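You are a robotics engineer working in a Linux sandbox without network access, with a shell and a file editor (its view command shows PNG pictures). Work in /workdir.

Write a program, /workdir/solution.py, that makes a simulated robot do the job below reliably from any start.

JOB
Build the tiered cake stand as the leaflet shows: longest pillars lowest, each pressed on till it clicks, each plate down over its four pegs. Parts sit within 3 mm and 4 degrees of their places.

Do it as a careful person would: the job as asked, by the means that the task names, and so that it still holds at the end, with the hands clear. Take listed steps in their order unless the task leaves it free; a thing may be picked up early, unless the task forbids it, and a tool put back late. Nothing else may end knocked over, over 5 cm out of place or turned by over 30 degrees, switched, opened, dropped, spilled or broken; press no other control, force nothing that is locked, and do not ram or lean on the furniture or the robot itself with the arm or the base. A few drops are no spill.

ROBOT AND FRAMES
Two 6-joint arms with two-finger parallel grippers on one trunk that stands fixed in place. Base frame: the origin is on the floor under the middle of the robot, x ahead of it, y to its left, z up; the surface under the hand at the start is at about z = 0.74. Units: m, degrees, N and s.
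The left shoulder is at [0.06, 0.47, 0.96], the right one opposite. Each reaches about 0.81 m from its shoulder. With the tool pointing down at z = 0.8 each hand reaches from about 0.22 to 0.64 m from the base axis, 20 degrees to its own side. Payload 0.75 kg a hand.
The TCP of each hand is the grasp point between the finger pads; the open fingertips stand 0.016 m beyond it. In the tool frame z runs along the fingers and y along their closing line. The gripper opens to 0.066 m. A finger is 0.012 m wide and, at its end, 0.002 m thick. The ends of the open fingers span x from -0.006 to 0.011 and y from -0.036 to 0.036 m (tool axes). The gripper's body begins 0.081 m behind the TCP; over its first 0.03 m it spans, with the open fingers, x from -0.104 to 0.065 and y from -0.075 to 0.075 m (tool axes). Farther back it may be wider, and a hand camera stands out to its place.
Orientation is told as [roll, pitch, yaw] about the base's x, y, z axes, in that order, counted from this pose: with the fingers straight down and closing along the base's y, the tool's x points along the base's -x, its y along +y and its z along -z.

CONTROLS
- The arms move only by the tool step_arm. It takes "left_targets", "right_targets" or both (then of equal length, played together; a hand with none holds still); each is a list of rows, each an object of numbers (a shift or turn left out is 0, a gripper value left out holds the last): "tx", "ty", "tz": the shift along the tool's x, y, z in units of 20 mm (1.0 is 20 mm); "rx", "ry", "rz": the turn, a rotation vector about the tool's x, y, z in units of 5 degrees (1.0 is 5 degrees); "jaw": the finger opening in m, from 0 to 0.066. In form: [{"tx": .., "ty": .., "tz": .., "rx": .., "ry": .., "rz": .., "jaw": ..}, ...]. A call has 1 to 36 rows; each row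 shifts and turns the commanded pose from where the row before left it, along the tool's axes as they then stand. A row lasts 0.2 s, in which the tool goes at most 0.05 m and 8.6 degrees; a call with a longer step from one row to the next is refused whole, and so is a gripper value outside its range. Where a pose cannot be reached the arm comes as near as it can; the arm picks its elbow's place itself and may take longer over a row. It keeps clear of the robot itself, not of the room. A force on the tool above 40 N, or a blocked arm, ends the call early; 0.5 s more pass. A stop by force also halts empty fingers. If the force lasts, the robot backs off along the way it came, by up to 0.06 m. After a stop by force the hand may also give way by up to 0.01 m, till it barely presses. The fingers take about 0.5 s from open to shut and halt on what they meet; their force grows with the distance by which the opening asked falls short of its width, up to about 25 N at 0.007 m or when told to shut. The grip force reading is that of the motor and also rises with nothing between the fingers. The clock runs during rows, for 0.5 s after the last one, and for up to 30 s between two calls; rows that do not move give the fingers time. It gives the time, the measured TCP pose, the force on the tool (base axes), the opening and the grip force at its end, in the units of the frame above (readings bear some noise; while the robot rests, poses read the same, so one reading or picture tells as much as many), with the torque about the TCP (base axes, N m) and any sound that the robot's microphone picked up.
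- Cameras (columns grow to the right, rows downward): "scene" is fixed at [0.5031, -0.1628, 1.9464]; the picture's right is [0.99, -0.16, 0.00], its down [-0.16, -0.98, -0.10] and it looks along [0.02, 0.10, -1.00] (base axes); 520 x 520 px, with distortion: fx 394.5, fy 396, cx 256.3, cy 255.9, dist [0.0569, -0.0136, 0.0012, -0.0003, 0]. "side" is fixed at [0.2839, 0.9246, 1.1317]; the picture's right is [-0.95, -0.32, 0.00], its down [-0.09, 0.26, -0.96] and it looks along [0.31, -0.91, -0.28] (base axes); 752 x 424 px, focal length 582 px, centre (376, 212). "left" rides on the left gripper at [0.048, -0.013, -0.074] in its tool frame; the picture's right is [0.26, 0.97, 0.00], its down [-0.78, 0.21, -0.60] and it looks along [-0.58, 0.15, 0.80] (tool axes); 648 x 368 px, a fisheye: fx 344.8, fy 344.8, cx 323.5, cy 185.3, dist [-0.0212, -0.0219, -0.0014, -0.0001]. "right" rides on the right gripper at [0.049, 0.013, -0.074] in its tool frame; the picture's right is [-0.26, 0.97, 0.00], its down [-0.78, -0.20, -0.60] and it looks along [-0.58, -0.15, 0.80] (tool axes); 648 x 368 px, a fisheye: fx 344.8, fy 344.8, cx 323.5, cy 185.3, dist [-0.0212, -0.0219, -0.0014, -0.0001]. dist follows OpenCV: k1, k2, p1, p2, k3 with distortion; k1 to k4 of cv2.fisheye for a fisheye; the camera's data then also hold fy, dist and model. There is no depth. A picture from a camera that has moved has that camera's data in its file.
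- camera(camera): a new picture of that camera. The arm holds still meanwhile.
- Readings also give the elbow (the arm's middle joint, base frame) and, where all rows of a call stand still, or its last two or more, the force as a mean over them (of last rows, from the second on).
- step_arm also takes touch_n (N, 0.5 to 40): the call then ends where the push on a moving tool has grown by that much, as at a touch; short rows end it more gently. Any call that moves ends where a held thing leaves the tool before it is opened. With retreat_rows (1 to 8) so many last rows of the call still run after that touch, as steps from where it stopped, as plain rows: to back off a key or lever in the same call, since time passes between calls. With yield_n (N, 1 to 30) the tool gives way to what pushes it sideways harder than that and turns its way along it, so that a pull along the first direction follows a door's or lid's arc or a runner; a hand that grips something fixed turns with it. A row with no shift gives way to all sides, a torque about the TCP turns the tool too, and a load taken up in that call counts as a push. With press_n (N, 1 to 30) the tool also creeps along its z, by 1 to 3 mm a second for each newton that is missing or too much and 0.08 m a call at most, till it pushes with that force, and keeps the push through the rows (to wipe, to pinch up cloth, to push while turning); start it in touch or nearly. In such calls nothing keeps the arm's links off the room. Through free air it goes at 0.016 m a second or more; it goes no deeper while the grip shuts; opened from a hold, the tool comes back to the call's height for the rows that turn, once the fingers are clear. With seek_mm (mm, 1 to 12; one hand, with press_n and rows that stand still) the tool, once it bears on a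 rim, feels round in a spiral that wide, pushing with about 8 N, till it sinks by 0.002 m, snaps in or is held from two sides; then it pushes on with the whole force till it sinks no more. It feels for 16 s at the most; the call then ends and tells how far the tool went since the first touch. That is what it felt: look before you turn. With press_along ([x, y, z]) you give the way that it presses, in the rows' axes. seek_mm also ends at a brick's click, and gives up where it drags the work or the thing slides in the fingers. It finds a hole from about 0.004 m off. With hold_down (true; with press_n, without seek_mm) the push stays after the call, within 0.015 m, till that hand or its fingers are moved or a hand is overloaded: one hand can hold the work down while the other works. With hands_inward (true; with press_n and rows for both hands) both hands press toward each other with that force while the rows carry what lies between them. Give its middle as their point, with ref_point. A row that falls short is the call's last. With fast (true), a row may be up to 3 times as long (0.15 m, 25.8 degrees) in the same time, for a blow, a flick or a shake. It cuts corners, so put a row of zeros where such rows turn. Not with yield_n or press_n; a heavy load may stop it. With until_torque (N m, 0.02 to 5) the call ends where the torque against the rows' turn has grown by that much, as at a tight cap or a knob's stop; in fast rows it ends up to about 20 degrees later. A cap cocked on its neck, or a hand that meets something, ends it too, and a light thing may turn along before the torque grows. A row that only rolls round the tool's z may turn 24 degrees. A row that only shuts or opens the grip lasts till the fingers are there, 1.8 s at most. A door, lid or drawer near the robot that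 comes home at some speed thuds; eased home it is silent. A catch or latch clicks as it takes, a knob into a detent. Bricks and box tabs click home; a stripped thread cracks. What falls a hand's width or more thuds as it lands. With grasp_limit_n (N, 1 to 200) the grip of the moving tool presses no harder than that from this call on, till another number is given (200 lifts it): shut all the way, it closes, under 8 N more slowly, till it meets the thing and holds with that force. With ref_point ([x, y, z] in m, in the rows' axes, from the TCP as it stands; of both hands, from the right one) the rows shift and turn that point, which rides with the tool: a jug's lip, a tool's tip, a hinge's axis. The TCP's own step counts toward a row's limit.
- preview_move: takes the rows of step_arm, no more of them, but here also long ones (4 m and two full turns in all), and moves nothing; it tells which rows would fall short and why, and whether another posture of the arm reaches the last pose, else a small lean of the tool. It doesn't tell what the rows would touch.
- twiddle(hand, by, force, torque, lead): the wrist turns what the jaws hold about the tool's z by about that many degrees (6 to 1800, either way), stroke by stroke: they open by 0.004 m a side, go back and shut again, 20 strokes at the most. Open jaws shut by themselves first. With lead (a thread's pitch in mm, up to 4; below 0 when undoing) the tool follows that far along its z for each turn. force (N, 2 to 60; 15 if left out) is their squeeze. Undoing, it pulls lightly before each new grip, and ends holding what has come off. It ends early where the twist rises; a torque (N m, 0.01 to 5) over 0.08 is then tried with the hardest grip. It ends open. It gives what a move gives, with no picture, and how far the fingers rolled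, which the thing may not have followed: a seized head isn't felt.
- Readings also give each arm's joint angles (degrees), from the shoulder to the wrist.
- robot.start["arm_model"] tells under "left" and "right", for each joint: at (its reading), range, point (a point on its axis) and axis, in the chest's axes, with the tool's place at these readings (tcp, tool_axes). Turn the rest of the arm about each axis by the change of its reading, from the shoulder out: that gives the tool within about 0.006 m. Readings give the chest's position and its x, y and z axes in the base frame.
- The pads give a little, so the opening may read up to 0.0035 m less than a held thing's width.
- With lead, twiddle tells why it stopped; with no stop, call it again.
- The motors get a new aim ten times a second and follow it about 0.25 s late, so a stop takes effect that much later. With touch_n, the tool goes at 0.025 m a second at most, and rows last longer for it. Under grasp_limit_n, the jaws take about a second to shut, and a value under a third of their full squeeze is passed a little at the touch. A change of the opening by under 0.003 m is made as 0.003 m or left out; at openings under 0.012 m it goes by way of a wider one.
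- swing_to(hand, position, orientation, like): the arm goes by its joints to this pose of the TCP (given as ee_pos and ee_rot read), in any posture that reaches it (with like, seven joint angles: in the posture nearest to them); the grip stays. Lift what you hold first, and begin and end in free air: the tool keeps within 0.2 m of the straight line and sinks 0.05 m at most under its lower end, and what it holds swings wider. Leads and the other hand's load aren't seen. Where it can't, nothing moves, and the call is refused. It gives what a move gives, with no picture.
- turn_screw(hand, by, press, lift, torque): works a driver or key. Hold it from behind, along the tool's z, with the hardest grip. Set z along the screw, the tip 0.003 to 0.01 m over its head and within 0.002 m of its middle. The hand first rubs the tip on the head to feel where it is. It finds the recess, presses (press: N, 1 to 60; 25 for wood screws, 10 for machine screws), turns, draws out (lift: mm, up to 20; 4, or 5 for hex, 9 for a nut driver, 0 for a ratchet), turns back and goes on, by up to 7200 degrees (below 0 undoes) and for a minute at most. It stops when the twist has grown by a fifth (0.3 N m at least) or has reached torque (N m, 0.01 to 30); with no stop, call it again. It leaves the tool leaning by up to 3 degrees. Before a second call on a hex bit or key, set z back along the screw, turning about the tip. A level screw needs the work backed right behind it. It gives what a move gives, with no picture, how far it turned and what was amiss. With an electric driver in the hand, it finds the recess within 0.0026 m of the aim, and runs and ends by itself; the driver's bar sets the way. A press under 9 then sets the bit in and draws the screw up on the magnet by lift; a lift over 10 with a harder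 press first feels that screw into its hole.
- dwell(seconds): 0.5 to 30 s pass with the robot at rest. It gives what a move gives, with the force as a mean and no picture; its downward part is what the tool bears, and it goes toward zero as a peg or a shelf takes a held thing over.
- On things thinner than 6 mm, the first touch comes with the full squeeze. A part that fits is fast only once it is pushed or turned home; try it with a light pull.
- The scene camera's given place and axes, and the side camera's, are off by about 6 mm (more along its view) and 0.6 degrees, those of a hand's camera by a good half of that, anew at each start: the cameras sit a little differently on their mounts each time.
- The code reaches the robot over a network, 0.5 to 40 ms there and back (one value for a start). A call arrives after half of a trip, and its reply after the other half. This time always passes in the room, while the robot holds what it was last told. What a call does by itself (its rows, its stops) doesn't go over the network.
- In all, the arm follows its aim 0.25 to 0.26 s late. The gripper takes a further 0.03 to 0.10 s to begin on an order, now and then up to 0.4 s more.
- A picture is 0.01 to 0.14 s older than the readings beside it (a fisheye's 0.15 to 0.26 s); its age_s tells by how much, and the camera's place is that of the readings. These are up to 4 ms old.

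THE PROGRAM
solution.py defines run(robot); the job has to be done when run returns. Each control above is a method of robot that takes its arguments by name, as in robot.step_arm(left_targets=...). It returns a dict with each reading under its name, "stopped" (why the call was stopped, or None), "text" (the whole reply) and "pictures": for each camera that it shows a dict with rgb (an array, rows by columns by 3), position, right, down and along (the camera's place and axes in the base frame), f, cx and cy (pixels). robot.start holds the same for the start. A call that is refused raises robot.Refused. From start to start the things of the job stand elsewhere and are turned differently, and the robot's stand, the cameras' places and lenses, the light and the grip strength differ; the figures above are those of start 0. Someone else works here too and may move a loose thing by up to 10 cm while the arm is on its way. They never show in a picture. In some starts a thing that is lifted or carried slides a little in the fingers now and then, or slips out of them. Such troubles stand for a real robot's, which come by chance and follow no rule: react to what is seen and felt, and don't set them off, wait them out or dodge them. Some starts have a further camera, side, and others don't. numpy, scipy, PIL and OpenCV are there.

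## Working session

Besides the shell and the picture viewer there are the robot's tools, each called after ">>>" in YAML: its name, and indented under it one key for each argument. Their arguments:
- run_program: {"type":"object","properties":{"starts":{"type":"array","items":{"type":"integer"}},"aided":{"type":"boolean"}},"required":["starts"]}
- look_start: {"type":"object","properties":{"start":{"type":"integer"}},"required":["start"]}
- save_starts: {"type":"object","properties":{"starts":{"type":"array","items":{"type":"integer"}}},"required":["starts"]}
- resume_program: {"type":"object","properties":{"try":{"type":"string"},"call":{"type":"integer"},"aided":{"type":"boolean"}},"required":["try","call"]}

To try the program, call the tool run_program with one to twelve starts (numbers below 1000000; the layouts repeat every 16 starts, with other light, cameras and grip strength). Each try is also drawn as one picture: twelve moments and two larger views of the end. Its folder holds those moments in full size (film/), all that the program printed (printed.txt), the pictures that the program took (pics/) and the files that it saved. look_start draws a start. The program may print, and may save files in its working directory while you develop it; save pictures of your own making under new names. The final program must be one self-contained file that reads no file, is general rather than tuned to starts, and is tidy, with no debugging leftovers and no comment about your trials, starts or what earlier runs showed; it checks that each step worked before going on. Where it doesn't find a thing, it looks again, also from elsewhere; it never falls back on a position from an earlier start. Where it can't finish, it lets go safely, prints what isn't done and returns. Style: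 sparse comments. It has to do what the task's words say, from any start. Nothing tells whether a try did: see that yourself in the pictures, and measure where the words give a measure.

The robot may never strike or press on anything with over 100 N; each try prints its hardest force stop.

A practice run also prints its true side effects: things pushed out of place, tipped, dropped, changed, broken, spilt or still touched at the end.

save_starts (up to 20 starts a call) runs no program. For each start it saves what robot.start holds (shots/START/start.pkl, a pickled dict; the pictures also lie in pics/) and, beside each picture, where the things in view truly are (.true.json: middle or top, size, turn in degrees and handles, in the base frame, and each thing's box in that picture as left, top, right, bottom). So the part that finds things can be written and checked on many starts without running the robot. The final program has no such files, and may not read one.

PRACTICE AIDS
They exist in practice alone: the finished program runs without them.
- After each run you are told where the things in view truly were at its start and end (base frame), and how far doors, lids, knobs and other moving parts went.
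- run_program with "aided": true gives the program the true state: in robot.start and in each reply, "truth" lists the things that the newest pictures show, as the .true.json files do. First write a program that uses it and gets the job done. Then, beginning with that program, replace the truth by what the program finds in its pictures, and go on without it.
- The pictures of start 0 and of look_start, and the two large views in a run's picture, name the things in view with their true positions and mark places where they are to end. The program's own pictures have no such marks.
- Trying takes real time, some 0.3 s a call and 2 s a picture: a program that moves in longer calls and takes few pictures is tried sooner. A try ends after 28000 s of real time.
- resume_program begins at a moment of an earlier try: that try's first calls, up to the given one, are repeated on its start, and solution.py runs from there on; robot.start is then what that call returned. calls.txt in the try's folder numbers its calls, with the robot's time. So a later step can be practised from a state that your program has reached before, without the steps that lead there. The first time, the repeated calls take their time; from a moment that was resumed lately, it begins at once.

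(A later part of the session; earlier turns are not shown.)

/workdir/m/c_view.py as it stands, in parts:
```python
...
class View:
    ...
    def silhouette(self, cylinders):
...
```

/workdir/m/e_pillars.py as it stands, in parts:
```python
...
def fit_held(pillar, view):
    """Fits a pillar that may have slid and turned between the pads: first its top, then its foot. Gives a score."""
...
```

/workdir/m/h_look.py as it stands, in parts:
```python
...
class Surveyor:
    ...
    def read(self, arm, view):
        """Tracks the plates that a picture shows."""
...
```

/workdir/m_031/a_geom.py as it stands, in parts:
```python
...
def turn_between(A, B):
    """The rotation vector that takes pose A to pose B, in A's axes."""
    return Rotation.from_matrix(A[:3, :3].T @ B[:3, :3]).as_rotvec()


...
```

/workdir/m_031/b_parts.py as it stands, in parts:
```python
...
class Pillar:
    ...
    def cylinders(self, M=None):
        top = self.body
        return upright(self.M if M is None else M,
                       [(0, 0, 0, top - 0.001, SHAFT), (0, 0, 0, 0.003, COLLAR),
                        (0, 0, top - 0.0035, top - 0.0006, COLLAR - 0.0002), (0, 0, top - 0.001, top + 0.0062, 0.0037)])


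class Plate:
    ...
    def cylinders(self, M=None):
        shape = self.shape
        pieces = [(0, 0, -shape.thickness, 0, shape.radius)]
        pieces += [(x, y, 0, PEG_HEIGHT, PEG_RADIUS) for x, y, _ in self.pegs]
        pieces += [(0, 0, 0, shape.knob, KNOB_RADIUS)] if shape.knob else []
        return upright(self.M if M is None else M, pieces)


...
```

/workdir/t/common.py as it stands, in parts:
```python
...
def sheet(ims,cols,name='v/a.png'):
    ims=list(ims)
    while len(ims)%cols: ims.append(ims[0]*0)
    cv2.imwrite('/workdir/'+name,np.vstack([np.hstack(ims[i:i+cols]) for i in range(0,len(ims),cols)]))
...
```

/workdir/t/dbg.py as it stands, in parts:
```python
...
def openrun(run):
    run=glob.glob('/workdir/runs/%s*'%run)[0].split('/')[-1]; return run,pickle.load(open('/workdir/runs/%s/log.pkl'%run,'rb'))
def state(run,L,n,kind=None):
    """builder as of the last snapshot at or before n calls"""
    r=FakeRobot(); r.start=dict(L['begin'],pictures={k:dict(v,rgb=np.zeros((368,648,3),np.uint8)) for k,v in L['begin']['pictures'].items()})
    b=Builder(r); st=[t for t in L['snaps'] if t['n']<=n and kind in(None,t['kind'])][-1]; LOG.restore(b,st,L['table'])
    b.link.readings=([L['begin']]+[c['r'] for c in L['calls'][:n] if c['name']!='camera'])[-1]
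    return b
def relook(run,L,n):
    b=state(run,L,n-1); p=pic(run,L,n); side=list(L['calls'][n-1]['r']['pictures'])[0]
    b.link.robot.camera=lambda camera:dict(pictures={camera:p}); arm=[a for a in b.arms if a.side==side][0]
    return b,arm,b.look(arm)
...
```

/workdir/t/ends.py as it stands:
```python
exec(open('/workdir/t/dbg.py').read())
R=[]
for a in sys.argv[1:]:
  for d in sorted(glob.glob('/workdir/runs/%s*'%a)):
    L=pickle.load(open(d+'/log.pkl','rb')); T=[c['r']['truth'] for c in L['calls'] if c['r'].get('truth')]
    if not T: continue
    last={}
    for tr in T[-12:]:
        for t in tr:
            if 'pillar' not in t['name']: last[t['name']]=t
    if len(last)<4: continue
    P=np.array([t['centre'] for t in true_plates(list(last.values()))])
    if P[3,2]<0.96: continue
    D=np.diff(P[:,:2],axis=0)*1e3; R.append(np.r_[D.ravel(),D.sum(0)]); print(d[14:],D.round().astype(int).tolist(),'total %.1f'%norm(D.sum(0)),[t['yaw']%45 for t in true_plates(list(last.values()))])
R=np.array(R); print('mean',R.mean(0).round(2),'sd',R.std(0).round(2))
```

>>> run_program:
  starts: [53,54,56,57,60,63,64,65]
  aided: true

```text
start 53: the program ran to its end; ended at 881 s after 478 calls; force stops 0; side effects: none; picture: runs/032_start53/film.png
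truly, at the start (base frame, m): cake stand base middle [0.472, -0.005, 0.754], turned -95.0 degrees; large cake plate middle [0.487, -0.308, 0.759], turned -87.0 degrees; medium cake plate middle [0.506, 0.312, 0.759], turned -91.0 degrees; small cake plate middle [0.346, 0.382, 0.77], turned -91.0 degrees; long pillar middle [0.351, -0.226, 0.789], turned -87.0 degrees; long pillar middle [0.354, -0.286, 0.789], turned -87.0 degrees; long pillar middle [0.387, -0.465, 0.757], turned -23.0 degrees; long pillar middle [0.312, -0.239, 0.76], turned 26.0 degrees; medium pillar middle [0.362, -0.343, 0.76], turned -33.0 degrees; medium pillar middle [0.298, -0.289, 0.782], turned -87.0 degrees; medium pillar middle [0.293, -0.358, 0.76], turned -175.0 degrees; medium pillar middle [0.309, -0.44, 0.76], turned -178.0 degrees; short pillar middle [0.357, 0.291, 0.76], turned 33.0 degrees; short pillar middle [0.469, 0.126, 0.752], turned -86.0 degrees; short pillar middle [0.313, 0.28, 0.76], turned 24.0 degrees; short pillar middle [0.312, 0.217, 0.775], turned -91.0 degrees
truly, at the end (base frame, m): cake stand base middle [0.471, -0.006, 0.754], turned -95.0 degrees; large cake plate middle [0.471, -0.006, 0.843], turned -140.0 degrees; medium cake plate middle [0.47, -0.005, 0.908], turned 175.0 degrees; small cake plate middle [0.47, -0.005, 0.97], turned 130.0 degrees; long pillar middle [0.425, 0.049, 0.799], turned 56.0 degrees; long pillar middle [0.527, 0.04, 0.799], turned -152.0 degrees; long pillar middle [0.416, -0.052, 0.799], turned -90.0 degrees; long pillar middle [0.518, -0.061, 0.799], turned -62.0 degrees; medium pillar middle [0.525, -0.011, 0.871], turned -80.0 degrees; medium pillar middle [0.475, 0.048, 0.871], turned 24.0 degrees; medium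 pillar middle [0.466, -0.06, 0.871], turned -35.0 degrees; medium pillar middle [0.417, -0.001, 0.871], turned -63.0 degrees; short pillar middle [0.442, -0.028, 0.929], turned -70.0 degrees; short pillar middle [0.493, -0.033, 0.929], turned -94.0 degrees; short pillar middle [0.447, 0.023, 0.929], turned -125.0 degrees; short pillar middle [0.498, 0.018, 0.929], turned -67.0 degrees

start 54: the program ran to its end; ended at 1119 s after 569 calls; force stops 0; side effects: none; picture: runs/032_start54/film.png
truly, at the start (base frame, m): cake stand base middle [0.579, -0.028, 0.754], turned -99.0 degrees; large cake plate middle [0.642, -0.32, 0.759], turned -91.0 degrees; medium cake plate middle [0.676, 0.289, 0.759], turned -89.0 degrees; small cake plate middle [0.512, 0.351, 0.77], turned -89.0 degrees; long pillar middle [0.512, -0.229, 0.789], turned -91.0 degrees; long pillar middle [0.512, -0.289, 0.789], turned -91.0 degrees; long pillar middle [0.494, -0.405, 0.76], turned 29.0 degrees; long pillar middle [0.467, -0.468, 0.757], turned -157.0 degrees; medium pillar middle [0.456, -0.228, 0.782], turned -91.0 degrees; medium pillar middle [0.456, -0.288, 0.782], turned -91.0 degrees; medium pillar middle [0.47, -0.333, 0.76], turned 39.0 degrees; medium pillar middle [0.454, -0.408, 0.782], turned -91.0 degrees; short pillar middle [0.557, 0.249, 0.76], turned 110.0 degrees; short pillar middle [0.546, 0.186, 0.775], turned -89.0 degrees; short pillar middle [0.478, 0.183, 0.76], turned -82.0 degrees; short pillar middle [0.603, 0.402, 0.76], turned -82.0 degrees
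truly, at the end (base frame, m): cake stand base middle [0.54, -0.035, 0.754], turned -105.0 degrees; large cake plate middle [0.539, -0.035, 0.843], turned -60.0 degrees; medium cake plate middle [0.539, -0.034, 0.908], turned -105.0 degrees; small cake plate middle [0.538, -0.034, 0.97], turned -60.0 degrees; long pillar middle [0.504, 0.027, 0.799], turned -117.0 degrees; long pillar middle [0.603, 0.001, 0.799], turned -140.0 degrees; long pillar middle [0.478, -0.071, 0.799], turned -171.0 degrees; long pillar middle [0.576, -0.098, 0.799], turned -94.0 degrees; medium pillar middle [0.487, -0.021, 0.871], turned 39.0 degrees; medium pillar middle [0.591, -0.049, 0.871], turned -110.0 degrees; medium pillar middle [0.525, -0.087, 0.871], turned -96.0 degrees; medium pillar middle [0.553, 0.017, 0.871], turned -160.0 degrees; short pillar middle [0.508, -0.052, 0.929], turned -160.0 degrees; short pillar middle [0.57, -0.016, 0.929], turned -128.0 degrees; short pillar middle [0.557, -0.066, 0.929], turned 131.0 degrees; short pillar middle [0.521, -0.003, 0.929], turned 112.0 degrees
Trying again: a medium pillar is not where it was
Trying again: the pillar does not lie in the hand as it should

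start 56: the program ran to its end; ended at 900 s after 483 calls; force stops 0; side effects: none; picture: runs/032_start56/film.png
truly, at the start (base frame, m): cake stand base middle [0.503, -0.073, 0.754], turned 103.0 degrees; large cake plate middle [0.645, -0.375, 0.759], turned -90.0 degrees; medium cake plate middle [0.681, 0.233, 0.759], turned -87.0 degrees; small cake plate middle [0.516, 0.291, 0.77], turned -87.0 degrees; long pillar middle [0.514, -0.285, 0.789], turned -90.0 degrees; long pillar middle [0.452, -0.272, 0.76], turned -114.0 degrees; long pillar middle [0.504, -0.416, 0.76], turned 58.0 degrees; long pillar middle [0.514, -0.465, 0.789], turned -90.0 degrees; medium pillar middle [0.494, -0.524, 0.757], turned -18.0 degrees; medium pillar middle [0.439, -0.346, 0.76], turned -131.0 degrees; medium pillar middle [0.583, -0.525, 0.757], turned -161.0 degrees; medium pillar middle [0.458, -0.465, 0.782], turned -90.0 degrees; short pillar middle [0.551, 0.185, 0.775], turned -87.0 degrees; short pillar middle [0.603, 0.146, 0.76], turned -121.0 degrees; short pillar middle [0.491, 0.182, 0.775], turned -87.0 degrees; short pillar middle [0.64, 0.34, 0.76], turned -166.0 degrees
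truly, at the end (base frame, m): cake stand base middle [0.502, -0.055, 0.754], turned 107.0 degrees; large cake plate middle [0.501, -0.054, 0.843], turned -28.0 degrees; medium cake plate middle [0.502, -0.055, 0.908], turned -162.0 degrees; small cake plate middle [0.502, -0.055, 0.97], turned -27.0 degrees; long pillar middle [0.535, 0.009, 0.799], turned -46.0 degrees; long pillar middle [0.438, -0.022, 0.799], turned -97.0 degrees; long pillar middle [0.468, -0.119, 0.799], turned -105.0 degrees; long pillar middle [0.565, -0.088, 0.799], turned -115.0 degrees; medium pillar middle [0.518, -0.106, 0.871], turned -74.0 degrees; medium pillar middle [0.485, -0.003, 0.871], turned -100.0 degrees; medium pillar middle [0.45, -0.07, 0.871], turned -180.0 degrees; medium pillar middle [0.553, -0.038, 0.871], turned -105.0 degrees; short pillar middle [0.518, -0.023, 0.929], turned 168.0 degrees; short pillar middle [0.47, -0.038, 0.929], turned -14.0 degrees; short pillar middle [0.485, -0.087, 0.929], turned 177.0 degrees; short pillar middle [0.534, -0.071, 0.929], turned 142.0 degrees

start 57: the program ran to its end; ended at 857 s after 460 calls; force stops 0; side effects: none; picture: runs/032_start57/film.png
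truly, at the start (base frame, m): cake stand base middle [0.513, -0.032, 0.754], turned -89.0 degrees; large cake plate middle [0.55, -0.341, 0.759], turned -100.0 degrees; medium cake plate middle [0.58, 0.275, 0.759], turned -92.0 degrees; small cake plate middle [0.42, 0.346, 0.77], turned -92.0 degrees; long pillar middle [0.436, -0.23, 0.789], turned -100.0 degrees; long pillar middle [0.426, -0.289, 0.789], turned -100.0 degrees; long pillar middle [0.416, -0.348, 0.789], turned -100.0 degrees; long pillar middle [0.406, -0.408, 0.789], turned -100.0 degrees; medium pillar middle [0.38, -0.221, 0.782], turned -100.0 degrees; medium pillar middle [0.37, -0.28, 0.782], turned -100.0 degrees; medium pillar middle [0.351, -0.358, 0.76], turned -20.0 degrees; medium pillar middle [0.351, -0.398, 0.782], turned -100.0 degrees; short pillar middle [0.394, 0.262, 0.76], turned -122.0 degrees; short pillar middle [0.468, 0.216, 0.76], turned -100.0 degrees; short pillar middle [0.392, 0.13, 0.756], turned -134.0 degrees; short pillar middle [0.335, 0.169, 0.757], turned 133.0 degrees
truly, at the end (base frame, m): cake stand base middle [0.512, -0.032, 0.754], turned -88.0 degrees; large cake plate middle [0.512, -0.032, 0.843], turned -133.0 degrees; medium cake plate middle [0.511, -0.031, 0.908], turned -88.0 degrees; small cake plate middle [0.511, -0.032, 0.97], turned -43.0 degrees; long pillar middle [0.463, -0.085, 0.799], turned -103.0 degrees; long pillar middle [0.46, 0.017, 0.799], turned -135.0 degrees; long pillar middle [0.564, -0.082, 0.799], turned -149.0 degrees; long pillar middle [0.562, 0.02, 0.799], turned 151.0 degrees; medium pillar middle [0.51, 0.022, 0.871], turned 155.0 degrees; medium pillar middle [0.566, -0.03, 0.871], turned -161.0 degrees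; medium pillar middle [0.458, -0.033, 0.871], turned -166.0 degrees; medium pillar middle [0.513, -0.086, 0.871], turned 93.0 degrees; short pillar middle [0.485, -0.007, 0.929], turned 32.0 degrees; short pillar middle [0.536, -0.005, 0.929], turned 80.0 degrees; short pillar middle [0.538, -0.056, 0.929], turned 156.0 degrees; short pillar middle [0.487, -0.058, 0.929], turned 150.0 degrees

start 60: the program ran to its end; ended at 1076 s after 579 calls; force stops 0; side effects: none; picture: runs/032_start60/film.png
truly, at the start (base frame, m): cake stand base middle [0.538, -0.005, 0.754], turned -89.0 degrees; large cake plate middle [0.595, -0.325, 0.759], turned -90.0 degrees; medium cake plate middle [0.608, 0.305, 0.759], turned -85.0 degrees; small cake plate middle [0.44, 0.356, 0.77], turned -85.0 degrees; long pillar middle [0.474, -0.481, 0.757], turned -169.0 degrees; long pillar middle [0.462, -0.234, 0.76], turned 32.0 degrees; long pillar middle [0.464, -0.355, 0.789], turned -90.0 degrees; long pillar middle [0.464, -0.415, 0.789], turned -90.0 degrees; medium pillar middle [0.408, -0.235, 0.782], turned -90.0 degrees; medium pillar middle [0.43, -0.328, 0.76], turned 11.0 degrees; medium pillar middle [0.398, -0.481, 0.752], turned -89.0 degrees; medium pillar middle [0.415, -0.428, 0.76], turned -58.0 degrees; short pillar middle [0.494, 0.269, 0.76], turned 1.0 degrees; short pillar middle [0.499, 0.225, 0.76], turned 136.0 degrees; short pillar middle [0.365, 0.259, 0.757], turned -139.0 degrees; short pillar middle [0.412, 0.205, 0.76], turned -150.0 degrees
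truly, at the end (base frame, m): cake stand base middle [0.523, -0.021, 0.754], turned -88.0 degrees; large cake plate middle [0.523, -0.02, 0.843], turned -43.0 degrees; medium cake plate middle [0.523, -0.021, 0.908], turned -88.0 degrees; small cake plate middle [0.522, -0.021, 0.97], turned -43.0 degrees; long pillar middle [0.474, -0.074, 0.799], turned -68.0 degrees; long pillar middle [0.47, 0.028, 0.799], turned -128.0 degrees; long pillar middle [0.572, 0.031, 0.799], turned -16.0 degrees; long pillar middle [0.575, -0.07, 0.799], turned 12.0 degrees; medium pillar middle [0.577, -0.019, 0.871], turned -151.0 degrees; medium pillar middle [0.521, 0.034, 0.871], turned -25.0 degrees; medium pillar middle [0.469, -0.022, 0.871], turned -130.0 degrees; medium pillar middle [0.524, -0.074, 0.871], turned -99.0 degrees; short pillar middle [0.499, -0.047, 0.929], turned 168.0 degrees; short pillar middle [0.548, 0.006, 0.929], turned 104.0 degrees; short pillar middle [0.497, 0.004, 0.929], turned 149.0 degrees; short pillar middle [0.55, -0.045, 0.929], turned -177.0 degrees
Trying again: something new lies beside a pillar
Trying again: the right arm was stopped: stopped in row 12 (right hand): the held thing left the tool; the commanded pose is now the measured one

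start 63: the program ran to its end; ended at 908 s after 482 calls; force stops 0; side effects: none; picture: runs/032_start63/film.png
truly, at the start (base frame, m): cake stand base middle [0.507, -0.049, 0.754], turned -96.0 degrees; large cake plate middle [0.549, -0.359, 0.759], turned -93.0 degrees; medium cake plate middle [0.57, 0.259, 0.759], turned -86.0 degrees; small cake plate middle [0.404, 0.314, 0.77], turned -86.0 degrees; long pillar middle [0.414, -0.245, 0.76], turned 67.0 degrees; long pillar middle [0.419, -0.323, 0.789], turned -93.0 degrees; long pillar middle [0.417, -0.383, 0.789], turned -93.0 degrees; long pillar middle [0.42, -0.425, 0.76], turned 50.0 degrees; medium pillar middle [0.373, -0.274, 0.76], turned 0.0 degrees; medium pillar middle [0.364, -0.32, 0.782], turned -93.0 degrees; medium pillar middle [0.35, -0.372, 0.76], turned 110.0 degrees; medium pillar middle [0.358, -0.44, 0.782], turned -93.0 degrees; short pillar middle [0.315, 0.11, 0.752], turned -175.0 degrees; short pillar middle [0.445, 0.15, 0.775], turned -86.0 degrees; short pillar middle [0.381, 0.205, 0.775], turned -86.0 degrees; short pillar middle [0.389, 0.135, 0.76], turned -42.0 degrees
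truly, at the end (base frame, m): cake stand base middle [0.505, -0.052, 0.754], turned -96.0 degrees; large cake plate middle [0.504, -0.052, 0.843], turned -141.0 degrees; medium cake plate middle [0.503, -0.051, 0.908], turned 174.0 degrees; small cake plate middle [0.503, -0.051, 0.97], turned -51.0 degrees; long pillar middle [0.448, -0.097, 0.799], turned -37.0 degrees; long pillar middle [0.561, -0.007, 0.799], turned 88.0 degrees; long pillar middle [0.459, 0.004, 0.799], turned 118.0 degrees; long pillar middle [0.55, -0.108, 0.799], turned -118.0 degrees; medium pillar middle [0.45, -0.046, 0.871], turned -72.0 degrees; medium pillar middle [0.557, -0.057, 0.871], turned 89.0 degrees; medium pillar middle [0.498, -0.105, 0.871], turned -99.0 degrees; medium pillar middle [0.509, 0.002, 0.871], turned 156.0 degrees; short pillar middle [0.475, -0.074, 0.929], turned -108.0 degrees; short pillar middle [0.48, -0.023, 0.929], turned -63.0 degrees; short pillar middle [0.531, -0.028, 0.929], turned -38.0 degrees; short pillar middle [0.526, -0.079, 0.929], turned -50.0 degrees

start 64: the program ran to its end; ended at 1056 s after 569 calls; force stops 0; side effects: none; picture: runs/032_start64/film.png
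truly, at the start (base frame, m): cake stand base middle [0.552, -0.077, 0.754], turned -91.0 degrees; large cake plate middle [0.595, -0.361, 0.759], turned -87.0 degrees; medium cake plate middle [0.631, 0.215, 0.759], turned -88.0 degrees; small cake plate middle [0.463, 0.299, 0.77], turned -84.0 degrees; long pillar middle [0.446, -0.278, 0.76], turned -123.0 degrees; long pillar middle [0.462, -0.337, 0.789], turned -87.0 degrees; long pillar middle [0.465, -0.397, 0.789], turned -87.0 degrees; long pillar middle [0.525, -0.535, 0.752], turned -4.0 degrees; medium pillar middle [0.404, -0.28, 0.782], turned -87.0 degrees; medium pillar middle [0.407, -0.34, 0.782], turned -87.0 degrees; medium pillar middle [0.471, -0.479, 0.76], turned 162.0 degrees; medium pillar middle [0.407, -0.444, 0.761], turned 27.0 degrees; short pillar middle [0.462, 0.19, 0.76], turned 91.0 degrees; short pillar middle [0.563, 0.092, 0.757], turned -97.0 degrees; short pillar middle [0.347, 0.2, 0.752], turned -6.0 degrees; short pillar middle [0.392, 0.074, 0.752], turned -138.0 degrees
truly, at the end (base frame, m): cake stand base middle [0.517, -0.05, 0.754], turned -91.0 degrees; large cake plate middle [0.517, -0.05, 0.843], turned -136.0 degrees; medium cake plate middle [0.517, -0.049, 0.908], turned -91.0 degrees; small cake plate middle [0.518, -0.049, 0.97], turned -46.0 degrees; long pillar middle [0.466, -0.1, 0.799], turned -97.0 degrees; long pillar middle [0.567, -0.102, 0.799], turned -140.0 degrees; long pillar middle [0.569, 0.0, 0.799], turned -99.0 degrees; long pillar middle [0.467, 0.001, 0.799], turned -110.0 degrees; medium pillar middle [0.571, -0.05, 0.871], turned 50.0 degrees; medium pillar middle [0.518, 0.004, 0.871], turned -7.0 degrees; medium pillar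 middle [0.463, -0.049, 0.871], turned -169.0 degrees; medium pillar middle [0.516, -0.104, 0.871], turned -72.0 degrees; short pillar middle [0.492, -0.023, 0.929], turned 90.0 degrees; short pillar middle [0.491, -0.074, 0.929], turned 114.0 degrees; short pillar middle [0.542, -0.075, 0.929], turned -17.0 degrees; short pillar middle [0.543, -0.024, 0.929], turned 34.0 degrees

start 65: the program ran to its end; ended at 1012 s after 513 calls; force stops 0; side effects: none; picture: runs/032_start65/film.png
truly, at the start (base frame, m): cake stand base middle [0.472, -0.048, 0.754], turned -88.0 degrees; large cake plate middle [0.495, -0.325, 0.759], turned -90.0 degrees; medium cake plate middle [0.538, 0.324, 0.759], turned -89.0 degrees; small cake plate middle [0.375, 0.386, 0.77], turned -89.0 degrees; long pillar middle [0.353, -0.223, 0.76], turned -87.0 degrees; long pillar middle [0.386, -0.481, 0.752], turned 6.0 degrees; long pillar middle [0.33, -0.411, 0.76], turned 46.0 degrees; long pillar middle [0.364, -0.415, 0.789], turned -90.0 degrees; medium pillar middle [0.355, -0.337, 0.76], turned 121.0 degrees; medium pillar middle [0.308, -0.295, 0.782], turned -90.0 degrees; medium pillar middle [0.308, -0.355, 0.782], turned -90.0 degrees; medium pillar middle [0.31, -0.481, 0.752], turned -14.0 degrees; short pillar middle [0.407, 0.278, 0.775], turned -89.0 degrees; short pillar middle [0.416, 0.171, 0.757], turned -84.0 degrees; short pillar middle [0.356, 0.277, 0.76], turned -33.0 degrees; short pillar middle [0.306, 0.163, 0.752], turned -127.0 degrees
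truly, at the end (base frame, m): cake stand base middle [0.471, -0.048, 0.754], turned -89.0 degrees; large cake plate middle [0.471, -0.047, 0.843], turned -134.0 degrees; medium cake plate middle [0.472, -0.047, 0.908], turned -89.0 degrees; small cake plate middle [0.472, -0.048, 0.97], turned 136.0 degrees; long pillar middle [0.523, -0.098, 0.799], turned -76.0 degrees; long pillar middle [0.422, -0.1, 0.799], turned -63.0 degrees; long pillar middle [0.419, 0.002, 0.799], turned -153.0 degrees; long pillar middle [0.521, 0.004, 0.799], turned 110.0 degrees; medium pillar middle [0.473, -0.101, 0.871], turned -158.0 degrees; medium pillar middle [0.525, -0.046, 0.871], turned 80.0 degrees; medium pillar middle [0.47, 0.007, 0.871], turned 105.0 degrees; medium pillar middle [0.417, -0.048, 0.871], turned -177.0 degrees; short pillar middle [0.447, -0.073, 0.929], turned -65.0 degrees; short pillar middle [0.496, -0.021, 0.929], turned 74.0 degrees; short pillar middle [0.498, -0.072, 0.929], turned -18.0 degrees; short pillar middle [0.445, -0.023, 0.929], turned -119.0 degrees
Trying again: the right arm was stopped: stopped in row 5 (right hand): the held thing left the tool; the commanded pose is now the measured one
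```

```bash
cd /workdir; python3 t/ends.py 032; for d in runs/032_*; do echo $d held $(grep -c "  held" $d/log.txt) hang $(grep -c "  hang" $d/log.txt) take $(grep -c "^take" $d/log.txt) stage $(grep -c "stage$" $d/log.txt) BUG $(grep -c BUG $d/log.txt) maxup $(grep "  up" $d/log.txt | tr -d '[]' | awk '{print $4}' | sort -n | tail -1); done; for s in 54 60 65; do echo == $s; grep -v -E "track|miss |OFF| view" runs/032_start$s/log.txt | grep -B5 -A7 TROUBLE | cut -c1-200; done
```

```text
032_start53 [[0, 0], [-1, 1], [0, 0]] total 1.4 [40.0, 40.0, 40.0, 40.0]
032_start54 [[-1, 0], [0, 1], [-1, 0]] total 2.2 [30.0, 30.0, 30.0, 30.0]
032_start56 [[-1, 1], [1, -1], [0, 0]] total 0.0 [17.0, 17.0, 18.0, 18.0]
032_start57 [[0, 0], [-1, 1], [0, -1]] total 1.0 [2.0, 2.0, 2.0, 2.0]
032_start60 [[0, 1], [0, -1], [-1, 0]] total 1.0 [2.0, 2.0, 2.0, 2.0]
032_start63 [[-1, 0], [-1, 1], [0, 0]] total 2.2 [39.0, 39.0, 39.0, 39.0]
032_start64 [[0, 0], [0, 1], [1, 0]] total 1.4 [44.0, 44.0, 44.0, 44.0]
032_start65 [[0, 1], [1, 0], [0, -1]] total 1.0 [1.0, 1.0, 1.0, 1.0]
mean [-0.38  0.38 -0.13  0.38 -0.13 -0.25 -0.63  0.5 ] sd [0.48 0.48 0.78 0.86 0.6  0.43 1.11 0.5 ]
runs/032_start53 held 24 hang 6 take 17 stage 2 BUG 0 maxup 0.11
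runs/032_start54 held 25 hang 6 take 20 stage 3 BUG 0 maxup 0.11
runs/032_start56 held 24 hang 6 take 16 stage 1 BUG 0 maxup 0.11
runs/032_start57 held 24 hang 6 take 17 stage 2 BUG 0 maxup 0.11
runs/032_start60 held 24 hang 12 take 19 stage 2 BUG 0 maxup 0.11
runs/032_start63 held 24 hang 7 take 17 stage 2 BUG 0 maxup 0.112
runs/032_start64 held 24 hang 10 take 19 stage 4 BUG 0 maxup 0.11
runs/032_start65 held 24 hang 6 take 20 stage 4 BUG 0 maxup 0.12
== 54
   press h 0.9 snap 0.0167
STEP 280 clock 551.0 cpu 37
take right 1 cost 0.2 [ 0.447 -0.309  0.763] angle 50 0.044 
  confirm 282 share 0.00 [ 0. -0. -0.]
  confirm 284 share 0.00 [ 0. -0. -0.]
TROUBLE 284 a medium pillar is not where it was
STEP 284 clock 561.8 cpu 37
found 1L(0.527 -0.389 0.762|1.09)
missing [0, 0, 0] site [ 0.541 -0.038  0.758] [0. 0. 0.]
STEP 293 clock 582.8 cpu 40
take right 1 cost 0.5 [ 0.505 -0.368  0.762] angle 55 0.044 
  confirm 295 share 0.53 [-0.3 -0.8 -0.1]
  closed 0.0168
--
  confirm 468 share 0.67 [-0.4  1.   0.2]
  closed 0.0167
  up [0.   0.   0.02]
  up [ 0.041 -0.001  0.09 ]
  held 478 share 0.20 angle 50.0 [array([-0.3, -5. ]), (-0.09)] foot [0. 0. 0.]
TROUBLE 478 the pillar does not lie in the hand as it should
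STEP 478 clock 940.3 cpu 62
found 2L(0.474 0.204 0.759|1.17)
missing [0, 0, 0] site [ 0.54  -0.036  0.758] [0. 0. 0.]
STEP 504 clock 1001.5 cpu 68
take left 2 cost 0.2 [0.474 0.181 0.76 ] angle 50 0.044 
  confirm 506 share 0.60 [-0.6  0.4 -0. ]
  closed 0.017
== 60
   press h 1.3  0.0163
   press h 0.5 snap 0.0163
STEP 79 clock 165.9 cpu 19
take right 0 cost 0.1 [ 0.466 -0.414  0.75 ] angle 50 0.044 
  confirm 81 share 0.72 [-0.3 -0.2  0.7]
TROUBLE 81 something new lies beside a pillar
STEP 81 clock 170.6 cpu 20
found 1L(0.424 -0.335 0.762|1.07) 0L(0.462 -0.231 0.762|1.08) 0L(0.478 -0.477 0.758|1.10) 1L(0.397 -0.481 0.753|1.10) 1L(0.421 -0.426 0.761|1.10) 0S(0.467 -0.415 0.787|1.59) 1S(0.410 -0.235 0.780|1.63
missing [0, 0, 0] site [ 0.525 -0.019  0.758] [0. 0. 0.]
STEP 98 clock 207.9 cpu 29
take right 0 cost 0.2 [ 0.467 -0.415  0.75 ] angle 50 0.044 
  confirm 100 share 0.76 [-0.7 -0.1  0.7]
  closed 0.0166
--
STEP 378 clock 692.2 cpu 50
take right 1 cost 0.2 [ 0.521 -0.346  0.76 ] angle 50 0.044 
  confirm 380 share 0.66 [0.6 1.5 0.3]
  closed 0.0166
  up [0.   0.   0.11]
TROUBLE 386 the right arm was stopped: stopped in row 12 (right hand): the held thing left the tool; the commanded pose is now the measured one
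STEP 386 clock 715.1 cpu 50
found 1L(0.515 -0.325 0.760|1.13)
missing [0, 0, 0] site [ 0.524 -0.023  0.758] [0. 0. 0.]
STEP 398 clock 736.7 cpu 53
take right 1 cost 0.2 [ 0.511 -0.295  0.761] angle 50 0.044 
  confirm 400 share 0.67 [-0.2  0.5  0.3]
  closed 0.0166
== 65
STEP 126 clock 272.2 cpu 28
take right 0 cost 0.2 [ 0.303 -0.225  0.76 ] angle 50 0.044 
  confirm 128 share 0.55 [-0.2  3.4  0.3]
  closed 0.0165
  up [0.   0.   0.02]
TROUBLE 134 the right arm was stopped: stopped in row 5 (right hand): the held thing left the tool; the commanded pose is now the measured one
STEP 134 clock 289.9 cpu 29
found 1L(0.303 -0.483 0.751|1.15) 1S(0.306 -0.297 0.779|1.72) 0L(0.338 -0.226 0.760|1.16) 1L(0.350 -0.342 0.760|1.06) 1S(0.306 -0.358 0.778|1.64)
missing [0, 0, 0] site [ 0.471 -0.051  0.757] [0. 0. 0.]
STEP 154 clock 331.5 cpu 38
take right 0 cost 0.2 [ 0.302 -0.227  0.76 ] angle 50 0.044 
  confirm 156 share 0.76 [-0.6 -1.2  0.4]
  closed 0.0165
```

```bash
cd /workdir && for s in 60 64 63; do echo == $s; grep -v -E "track|OFF| view" runs/032_start$s/log.txt | awk '/^take.*plate/{p=1} /^STEP/{p=0} p' | grep -v -E "closed|  up" | cut -c1-110 | awk '/^take/{print;next} /hang/{printf "\n%s",$0;next} /press/{printf " | %s",$0;next} /plate lies/{print "\n"$0;next} /miss/{printf " m%s%s%s",$3,$4" ",$5" "$6}' | cut -c1-230; done; R=032 python3 t/hang.py | grep -E "start60|start64" | cut -c1-140
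```

```text
== 60
take right plate cost 0.6 [ 0.597 -0.325  0.753] angle 25 0.044 
 m[-0.80.8 1.1] 0.6 m[-0.80.8 1.1] 0.6 m[-1.90.8 -0.8] 0.5 m[-1.0.1 -1.6] 0.3 m[-1.10.4 -1.1] 0.3 m[-1.10.4 -1.1] 0.3
  hang 203 True 0.65 [ 0.3 -0.3 -0.2] [0.  0.1 0.5]
  hang 206 True 0.68 [-0.3 -0.2 -2.9] [-0.  -0.1  0.4] m[0.30.2 9.3] 0.3 m[1.61.8 7.3] 0.7 m[2.42.7 7.3] 1.2 |    press h 7.2  0.0192
  hang 221 True 0.65 [-0.5 -0.6  0.1] [0.2 0.8 0.8] m[0.1 -0.4 12. m[1.5 2.4 11.4] |    press h 7.5  0.0192
  hang 232 True 0.68 [ 0.1 -0.2  0.4] [-0.3 -0.5  1.6] m[-0.30.2 11.6] 0.3 m[1.41.9 8.2] 0.8 |    press h 7.7  0.0192
  hang 240 True 0.72 [ 0.1 -0.2 -0.2] [-0.1 -0.1  1.1] m[0.20.3 7.6] 0.3 m[0.30.6 7.6] 0.2 |    press h 7.5  0.0192
  hang 251 True 0.73 [0.2 0.3 0.3] [-0.  -0.3  0.4] m[-0.30.6 7.9] 0.5 m[-0.0.9 7.9] 0.5 |    press h 7.8  0.0192
  hang 266 True 0.72 [ 0.1 -0.3 -0.1] [-0.1 -0.   0.4] m[0. -0.6 10.7] m[0.81.3 7.5] 0.7 |    press h 7.4  0.0192
  hang 276 True 0.72 [-0.  -0.1  0.1] [-0.2 -0.1  0.1] m[0.3 -0.3 11.1] m[0.5 -0.3 5. m[0.60. 1.7] 0.3 m[0.80.6 0.6] 0.5 |    press h -0.4  0.0192
  plate lies [-0.6 -0.6 -0.2] [ 0.2 -0.4 -0.5  0.1] 0.9
take left plate cost 1.5 [0.609 0.306 0.752] angle 40 0.044 
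 m[-0.30.3 0.3] 0.1 m[-0.30.3 0.3] 0.1 m[-0.30.4 -0.2] 0.4 m[-0.30.4 -0.2] 0.4 m[1.40.8 2. ] m[1.2 -0.1 -0.2]
  hang 438 True 0.78 [ 0.3 -0.1 -0.4] [-0.4 -0.1  0.1]
  hang 441 True 0.80 [-0.   0.3  0.1] [ 0.1  0.1 -0. ] m[-0.20.2 11.6] 0.4 m[1. -0.7 6. |    press h -1.2  0.0189
  plate lies [ 0.2  0.8 -0.4] [-0.3 -0.6 -0.5 -0.2] 1.2
take left plate cost 0.9 [0.441 0.357 0.752] angle 40 0.044 
 m[1.30.7 0.4] 0.5 m[1.30.7 0.4] 0.5 m[0.8 -0.3 0.3] m[0.8 -0.3 0.3] m[1.20.6 0.8] 0.4 m[-0.-0.2 -0.4] 0.1
  hang 554 True 0.55 [-0.4 -0.6  0.6] [-0.8  0.4 -0.7]
  hang 557 True 0.65 [-0.6 -0.5 -0.4] [ 0.6 -0.   0. ] m[0.2 -0.3 10.3] m[-0.6-0.5 2.5] 0.5 m[-0.3-0.6 -0.5] 0.4 |    press h -1.0  0.0189
  plate lies [-0.8 -0.4 -1.1] [-1.3 -1.5 -0.9 -0.7] 1.1
== 64
take right plate cost 0.4 [ 0.596 -0.36   0.754] angle 20 0.044 
 m[0.20.7 0.3] 0.4 m[0.20.7 0.3] 0.4 m[-0.4-0.4 0.9] 0.2 m[-0.4-0.4 0.9] 0.2 m[0.1 0.9 -0.9] m[0.1 0.9 -0.9]
  hang 237 True 0.76 [ 0.1  1.2 -0.8] [ 0.2 -0.1 -0.1]
  hang 240 True 0.82 [-0.1 -0.   0.2] [ 0.   0.  -0.1] m[0. -0.1 6.7] m[0.2 -0.3 5.7] m[0.80.3 3.7] 0.3 m[1.0.4 0.4] 0.5 |    press h 0.1  0.0191
  plate lies [ 0.8  0.2 -0.1] [ 0.1  0.1 -0.4 -0.4] 1.1
take left plate cost 1.9 [0.633 0.216 0.753] angle 40 0.044 
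 m[0.3 -1.5 -1.5] m[0.3 -1.5 -1.5] m[0.3 -1.1 -2. m[0.3 -1.1 -2. m[0.1 0.5 -0.3] m[0.1 0.5 -0.3]
  hang 373 True 0.50 [0.1 1.1 1.4] [0.9 0.2 0.1]
  hang 376 True 0.62 [ 0.9  0.2 -0.8] [-0.3 -0.6 -0. ] m[0.2 -0.1 8.5] m[1.6 -1.6 8.2] |    press h 7.0  0.0189
  hang 389 True 0.68 [0.8 0.2 0.1] [0.1 0.  0.2] m[-0.9-0.3 6.6] 0.3 m[0.4 -1.3 6.6] m[1.4 -2. 6.7] |    press h -1.1  0.0189
  plate lies [-0.1 -0.6 -1.2] [-0.6 -1.5 -1.7 -0.8] 1.5
take left plate cost 1.0 [0.465 0.3   0.753] angle 45 0.044 
 m[0.5 -0. 0. m[0.5 -0. 0. m[0.7 -1.3 1.1] m[0.7 -1.3 1.1] m[0.50.5 1. ] m[0.50.5 1. ]
  hang 518 True 0.47 [  1.    1.4 -13.7] [ 1.  -0.6  0.4]
  hang 521 True 0.54 [ 1.  -0.3 -0.5] [-0.2 -0.4  0.5] m[-0.5-0.3 11.4] 0.1 m[1.6 -0.6 9. |    press h 6.1  0.0163
  hang 536 True 0.68 [ 1.4 -0.4 -1.2] [-0.8 -0.1  0.6] m[0.1 -0.1 11.8] m[2.3 -1.8 8. |    press h 7.4  0.0163
  hang 544 True 0.74 [ 0.4  0.4 -0.5] [ 0.4 -0.1  0.4] m[0.2 -0.1 12.2] m[0.5 -0.7 7.7] m[0.4 -0.6 7.4] |    press h 6.8  0.0163
  hang 555 True 0.74 [0.9 0.1 0.4] [ 0.7 -0.4  0. ] m[-0.5-0.3 13.5] 0.3 m[-0.9-0.4 5.4] 0.2 m[-1.1-0.4 2.3] 0.3 m[-1.3-0.1 0.6] 0.3 |    press h -0.5  0.0163
  plate lies [ 0.9 -0.6 -1.3] [-1.6 -2.3 -1.  -0.2] 1.3
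== 63
take right plate cost 0.4 [ 0.55  -0.357  0.752] angle 20 0.044 
 m[1.12.1 1.9] 0.6 m[0.11.8 0.5] 0.3 m[0.6 1.3 -0.6] m[0.6 1.3 -0.6] m[-0.4-0.4 0.5] 0.2 m[-0.4-0.4 0.5] 0.2
  hang 170 True 0.73 [-0.2  0.6  0.5] [0.1 0.1 0.1]
  hang 173 True 0.81 [-0.3  0.  -5.8] [ 0.   0.2 -0.6] m[0. 0.3 12.4] m[-0.3-0.5 1.6] 0.5 m[-0.2-0.4 0.7] 0.5 |    press h 0.2  0.0189
  plate lies [-0.2 -0.9 -0.4] [ 0.1 -1.2 -0.9  0.4] 1.1
take left plate cost 1.6 [0.567 0.261 0.753] angle 40 0.044 
 m[0.8 -0.7 1.7] m[0.8 -0.7 1.7] m[-1.61.8 -0.8] 0.3 m[-0.40.8 -0.7] 0.1 m[0.7 -0.1 -1.2] m[0.7 -0.1 -1.2]
  hang 310 True 0.70 [0.7 0.2 0.1] [-0.2  0.1 -0.4]
  hang 313 True 0.78 [-0.2 -1.8 -7.3] [ 0.2 -0.6 -0.6] m[0.4 -1.3 12.8] m[1. -0.8 6.4] m[2.1 -0.9 5.4] |    press h -0.9  0.0189
  plate lies [-0.4  0.4  0.6] [0.6 0.8 0.6 0.4] 0.7
take left plate cost 1.0 [0.4   0.316 0.753] angle 40 0.044 
 m[-0.40.1 -0.1] 0.4 m[-0.40.1 -0.1] 0.4 m[1.7 -1.2 -0.6] m[1.2 -0.8 -0.3] m[0.6 -0.5 -0.3] m[0.6 -0.5 -0.3]
  hang 451 True 0.68 [ 0.2 -0.3 -0.1] [ 0.  -0.1 -0.3]
  hang 454 True 0.64 [-0.1  0.4 -1.2] [-0.2  0.   0.8] m[0. -0.4 6.9] m[0.5 -0.1 6.2] |    press h 5.7  0.0185
  hang 465 True 0.67 [ 0.   0.1 -0. ] [-0.3 -0.1  1. ] m[-0.3-0.1 6.3] 0.8 m[1.1 -0.8 5.3] |    press h -0.8  0.0185
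  plate lies [-0.3 -0.1 -0.7] [-0.7 -1.1 -0.7 -0.3] 0.7
032_start60:203 1 0.65 20 20 2 2 [ 0.3 -0.3 -0.2] [0.  0.1 0.5] tilt 0.7 0 err [ 2.6 -0.2  1.3]
032_start60:206 1 0.72 27 27 1 1 [-0.1 -0.3 -3. ] [-0.1 -0.1  0.4] tilt 0.9 1 err [1.6 0.1 1.5]
032_start60:221 1 0.62 23 23 0 1 [-0.5 -0.7 -2.8] [0.2 0.9 0.1] tilt 1.1 1 err [ 0.9 -0.9  2.6]
032_start60:232 1 0.67 25 25 0 1 [-0.1 -0.6 -2.4] [-0.   0.5  0.1] tilt 0.6 1 err [ 2.  -1.1  2.2]
032_start60:240 1 0.67 25 25 0 2 [-0.1 -0.7 -2.7] [-0.1  0.6  0.1] tilt 0.2 1 err [ 0.9 -0.3  1.8]
032_start60:251 1 0.69 27 27 0 1 [-0.  -0.4 -2.5] [-0.1  0.3  0. ] tilt 0.2 1 err [ 1.1 -0.   0.8]
032_start60:266 1 0.69 27 28 0 1 [ 0.2 -0.6 -2.5] [-0.3  0.2  0. ] tilt 0.5 1 err [ 1.5 -0.6  1.7]
032_start60:276 1 0.68 28 28 0 1 [ 0.2 -0.7 -2.6] [-0.3  0.2  0. ] tilt 0.6 1 err [ 1.2 -0.4  2.2]
032_start60:438 2 0.78 31 31 5 5 [ 0.3 -0.1 -0.4] [-0.4 -0.1  0.1] tilt 0.7 1 err [ 0.6  1.3 -1. ]
032_start60:441 2 0.78 31 31 5 5 [ 0.2  0.1 -0.4] [-0.2 -0.   0.1] tilt 0.5 1 err [0.4 2.3 0.4]
032_start60:554 3 0.55 47 57 3 4 [-0.4 -0.6  0.6] [-0.8  0.4 -0.7] tilt 0.8 0 err [ 0.8  0.9 -1.6]
032_start60:557 3 0.67 47 58 3 4 [-0.5 -1.2  0.1] [-0.1  0.2 -0.3] tilt 1.9 2 err [0.6 0.8 1.9]
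032_start64:237 1 0.76 36 39 3 3 [ 0.1  1.2 -0.8] [ 0.2 -0.1 -0.1] tilt 0.3 1 err [0.9 2.  2.8]
032_start64:240 1 0.82 39 39 3 3 [ 0.8  0.5 -0.6] [ 0.3 -0.1 -0.1] tilt 0.4 0 err [0.9 2.3 0.4]
032_start64:373 2 0.50 37 48 3 5 [0.1 1.1 1.4] [0.9 0.2 0.1] tilt 1.2 0 err [-0.   0.9  2.1]
032_start64:376 2 0.58 41 49 2 5 [0.1 1.1 0.9] [ 0.8  0.1 -0.2] tilt 0.6 1 err [-0.7  0.9  2.6]
032_start64:389 2 0.56 42 48 2 5 [0.4 1.3 0.9] [ 1.2  0.1 -0.1] tilt 1.1 1 err [-1.1  1.1  1.2]
032_start64:518 3 0.47 42 62 2 3 [  1.    1.4 -13.7] [ 1.  -0.6  0.4] tilt 1.1 1 err [-0.2  2.9  4. ]
032_start64:521 3 0.42 32 61 1 3 [ -0.9   1.7 -12.3] [ 0.6 -0.1  0.4] tilt 0.6 1 err [-2.4  1.5  3.5]
032_start64:536 3 0.49 44 62 2 3 [  0.1   1.5 -13.9] [ 1.3 -0.6  0.3] tilt 0.5 1 err [-1.7  0.7  2.4]
032_start64:544 3 0.49 42 62 2 3 [ -0.3   2.1 -13.9] [ 1.7 -0.7  0.3] tilt 1.4 1 err [-2.5  1.7  3.1]
032_start64:555 3 0.42 32 62 1 3 [ -1.2   2.4 -11.7] [ 2.1 -0.4  0.3] tilt 1.5 1 err [-3.6  1.8  4.4]
```

```bash
cd /workdir && cat > t/held1.py <<'E'
exec(open('/workdir/t/dbg.py').read())
ims=[]
for tag in sys.argv[1:]:
    run,n=tag.split(':'); n=int(n); run,L=openrun(run); b,arm,v=relook(run,L,n); p=arm.part; p.M=arm.carried; M0=p.M
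    s=fit_held(p,v); print(tag,'%.2f'%s,((p.M-M0)[:3,3]*1e3).round(1),np.degrees(turn_between(M0,p.M)).round(1),p.notes)
    im=v.rgb[...,::-1].copy(); ims.append(im.copy()); im[cv2.morphologyEx(v.silhouette(p.cylinders()),cv2.MORPH_GRADIENT,np.ones((2,2)))>0]=(0,0,255); ims.append(im)
sheet(ims,2)
E
python3 t/held1.py 032_start54:478; grep -h "  held" runs/03[12]_*/log.txt | awk '{print $4}' | sort -n | awk '{a[NR]=$1} END{print NR; for(i=1;i<=20;i++) printf "%s ",a[i]; print "median",a[int(NR/2)]}'
```

```text
032_start54:478 0.20 [  3.9 -16.7  -4.3] [  -7.8    0.4 -179.7] [array([-0.3, -5. ]), np.float64(-0.09)]
435
0.20 0.24 0.25 0.29 0.30 0.30 0.31 0.31 0.31 0.31 0.32 0.32 0.32 0.33 0.33 0.33 0.33 0.33 0.33 0.33 median 0.42
```

View /workdir/v/a.png

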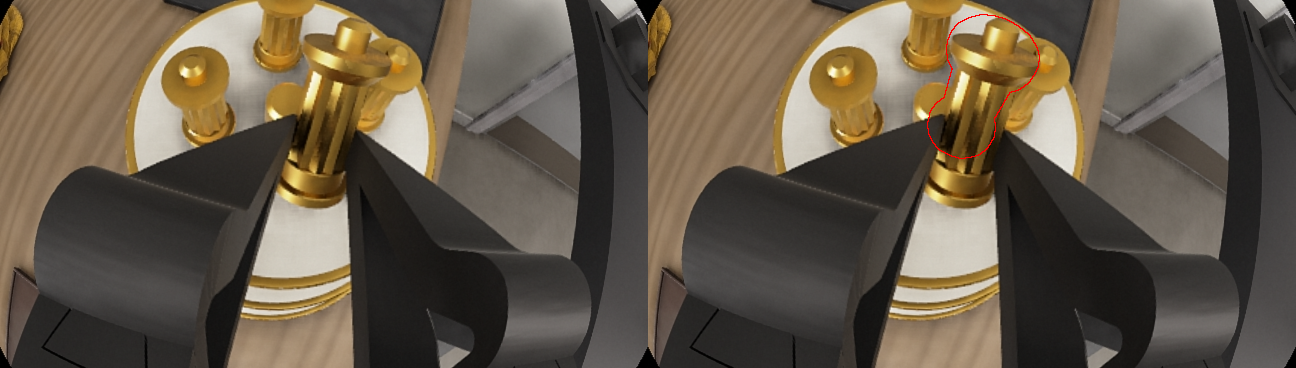

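```bash
cd /workdir && cat > t/x.py <<'E'
exec(open('/workdir/t/dbg.py').read())
run,L=openrun('032_start60')
for n in (203,206,221,232,240,251,266,276):
    T=L['calls'][n-1]['r']['truth']; print(n,[(t['name'][:6],t['centre'],t['yaw'],t['tilt']) for t in T if 'base' in t['name'] or 'large' in t['name']])
b=state(run,L,200); print([ (np.degrees(np.arctan2(p.M[1,0],p.M[0,0])).round(1),p.M[:3,3]) for p in b.plates[:2]])
print([(t['name'][:6],t['centre'],t['yaw']) for t in L['begin']['truth'] if 'large' in t['name']])
E
python3 t/x.py;  R=032 python3 t/hang.py 032_start60:203 032_start60:206 032_start60:240 032_start60:276 >/dev/null; grep -E "track|^take|closed|hang" runs/032_start60/log.txt | grep -B9 "hang 203" | cut -c1-120
```

```text
203 [('cake s', [0.523, -0.021, 0.754], -88.0, 0), ('large ', [0.593, -0.325, 0.867], -90.0, 0)]
206 [('cake s', [0.523, -0.021, 0.754], -88.0, 0), ('large ', [0.525, -0.023, 0.862], -40.0, 1)]
221 [('cake s', [0.523, -0.021, 0.754], -88.0, 0), ('large ', [0.523, -0.02, 0.864], -40.0, 1)]
232 [('cake s', [0.523, -0.021, 0.754], -88.0, 0), ('large ', [0.524, -0.019, 0.864], -40.0, 1)]
240 [('cake s', [0.523, -0.021, 0.754], -88.0, 0), ('large ', [0.526, -0.018, 0.865], -42.0, 1)]
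251 [('cake s', [0.523, -0.021, 0.754], -88.0, 0), ('large ', [0.522, -0.016, 0.862], -43.0, 1)]
266 [('cake s', [0.523, -0.021, 0.754], -88.0, 0), ('large ', [0.522, -0.021, 0.862], -43.0, 1)]
276 [('cake s', [0.523, -0.021, 0.754], -88.0, 0), ('large ', [0.522, -0.022, 0.86], -43.0, 1)]
[(np.float64(1.9), array([ 0.525, -0.021,  0.758])), (np.float64(0.1), array([ 0.597, -0.325,  0.753]))]
[('large ', [0.595, -0.325, 0.759], -90.0)]
  closed 0.0163
  track 178 True (0, (34), 34, (1), 1, (2.5)) doubt 0.3 slack [ 0.   0.1 -0.5]
  track 180 True (0, (25), 25, (0), 0, (1.6)) doubt 0.3 slack [-0.1  0.  -0.3]
  track 193 True (0, (35), 35, (0), 0, (13.1)) doubt 0.1 slack [ 0.5  0.3 -0.5]
  track 193 True (3, (53), 53, (2), 2, (0.4)) doubt 1.3 slack [ 0.6  0.3 -0.6]
  track 193 True (2, (33), 33, (5), 5, (0.6)) doubt 1.0 slack [ 0.6  0.3 -0.6]
take right plate cost 0.6 [ 0.597 -0.325  0.753] angle 25 0.044 
  track 195 True (1, (54), 54, (9), 9, (0.8)) doubt 0.2 slack [ 0.2 -0.2 -0.2]
  closed 0.0192
  hang 203 True 0.65 [ 0.3 -0.3 -0.2] [0.  0.1 0.5]
```

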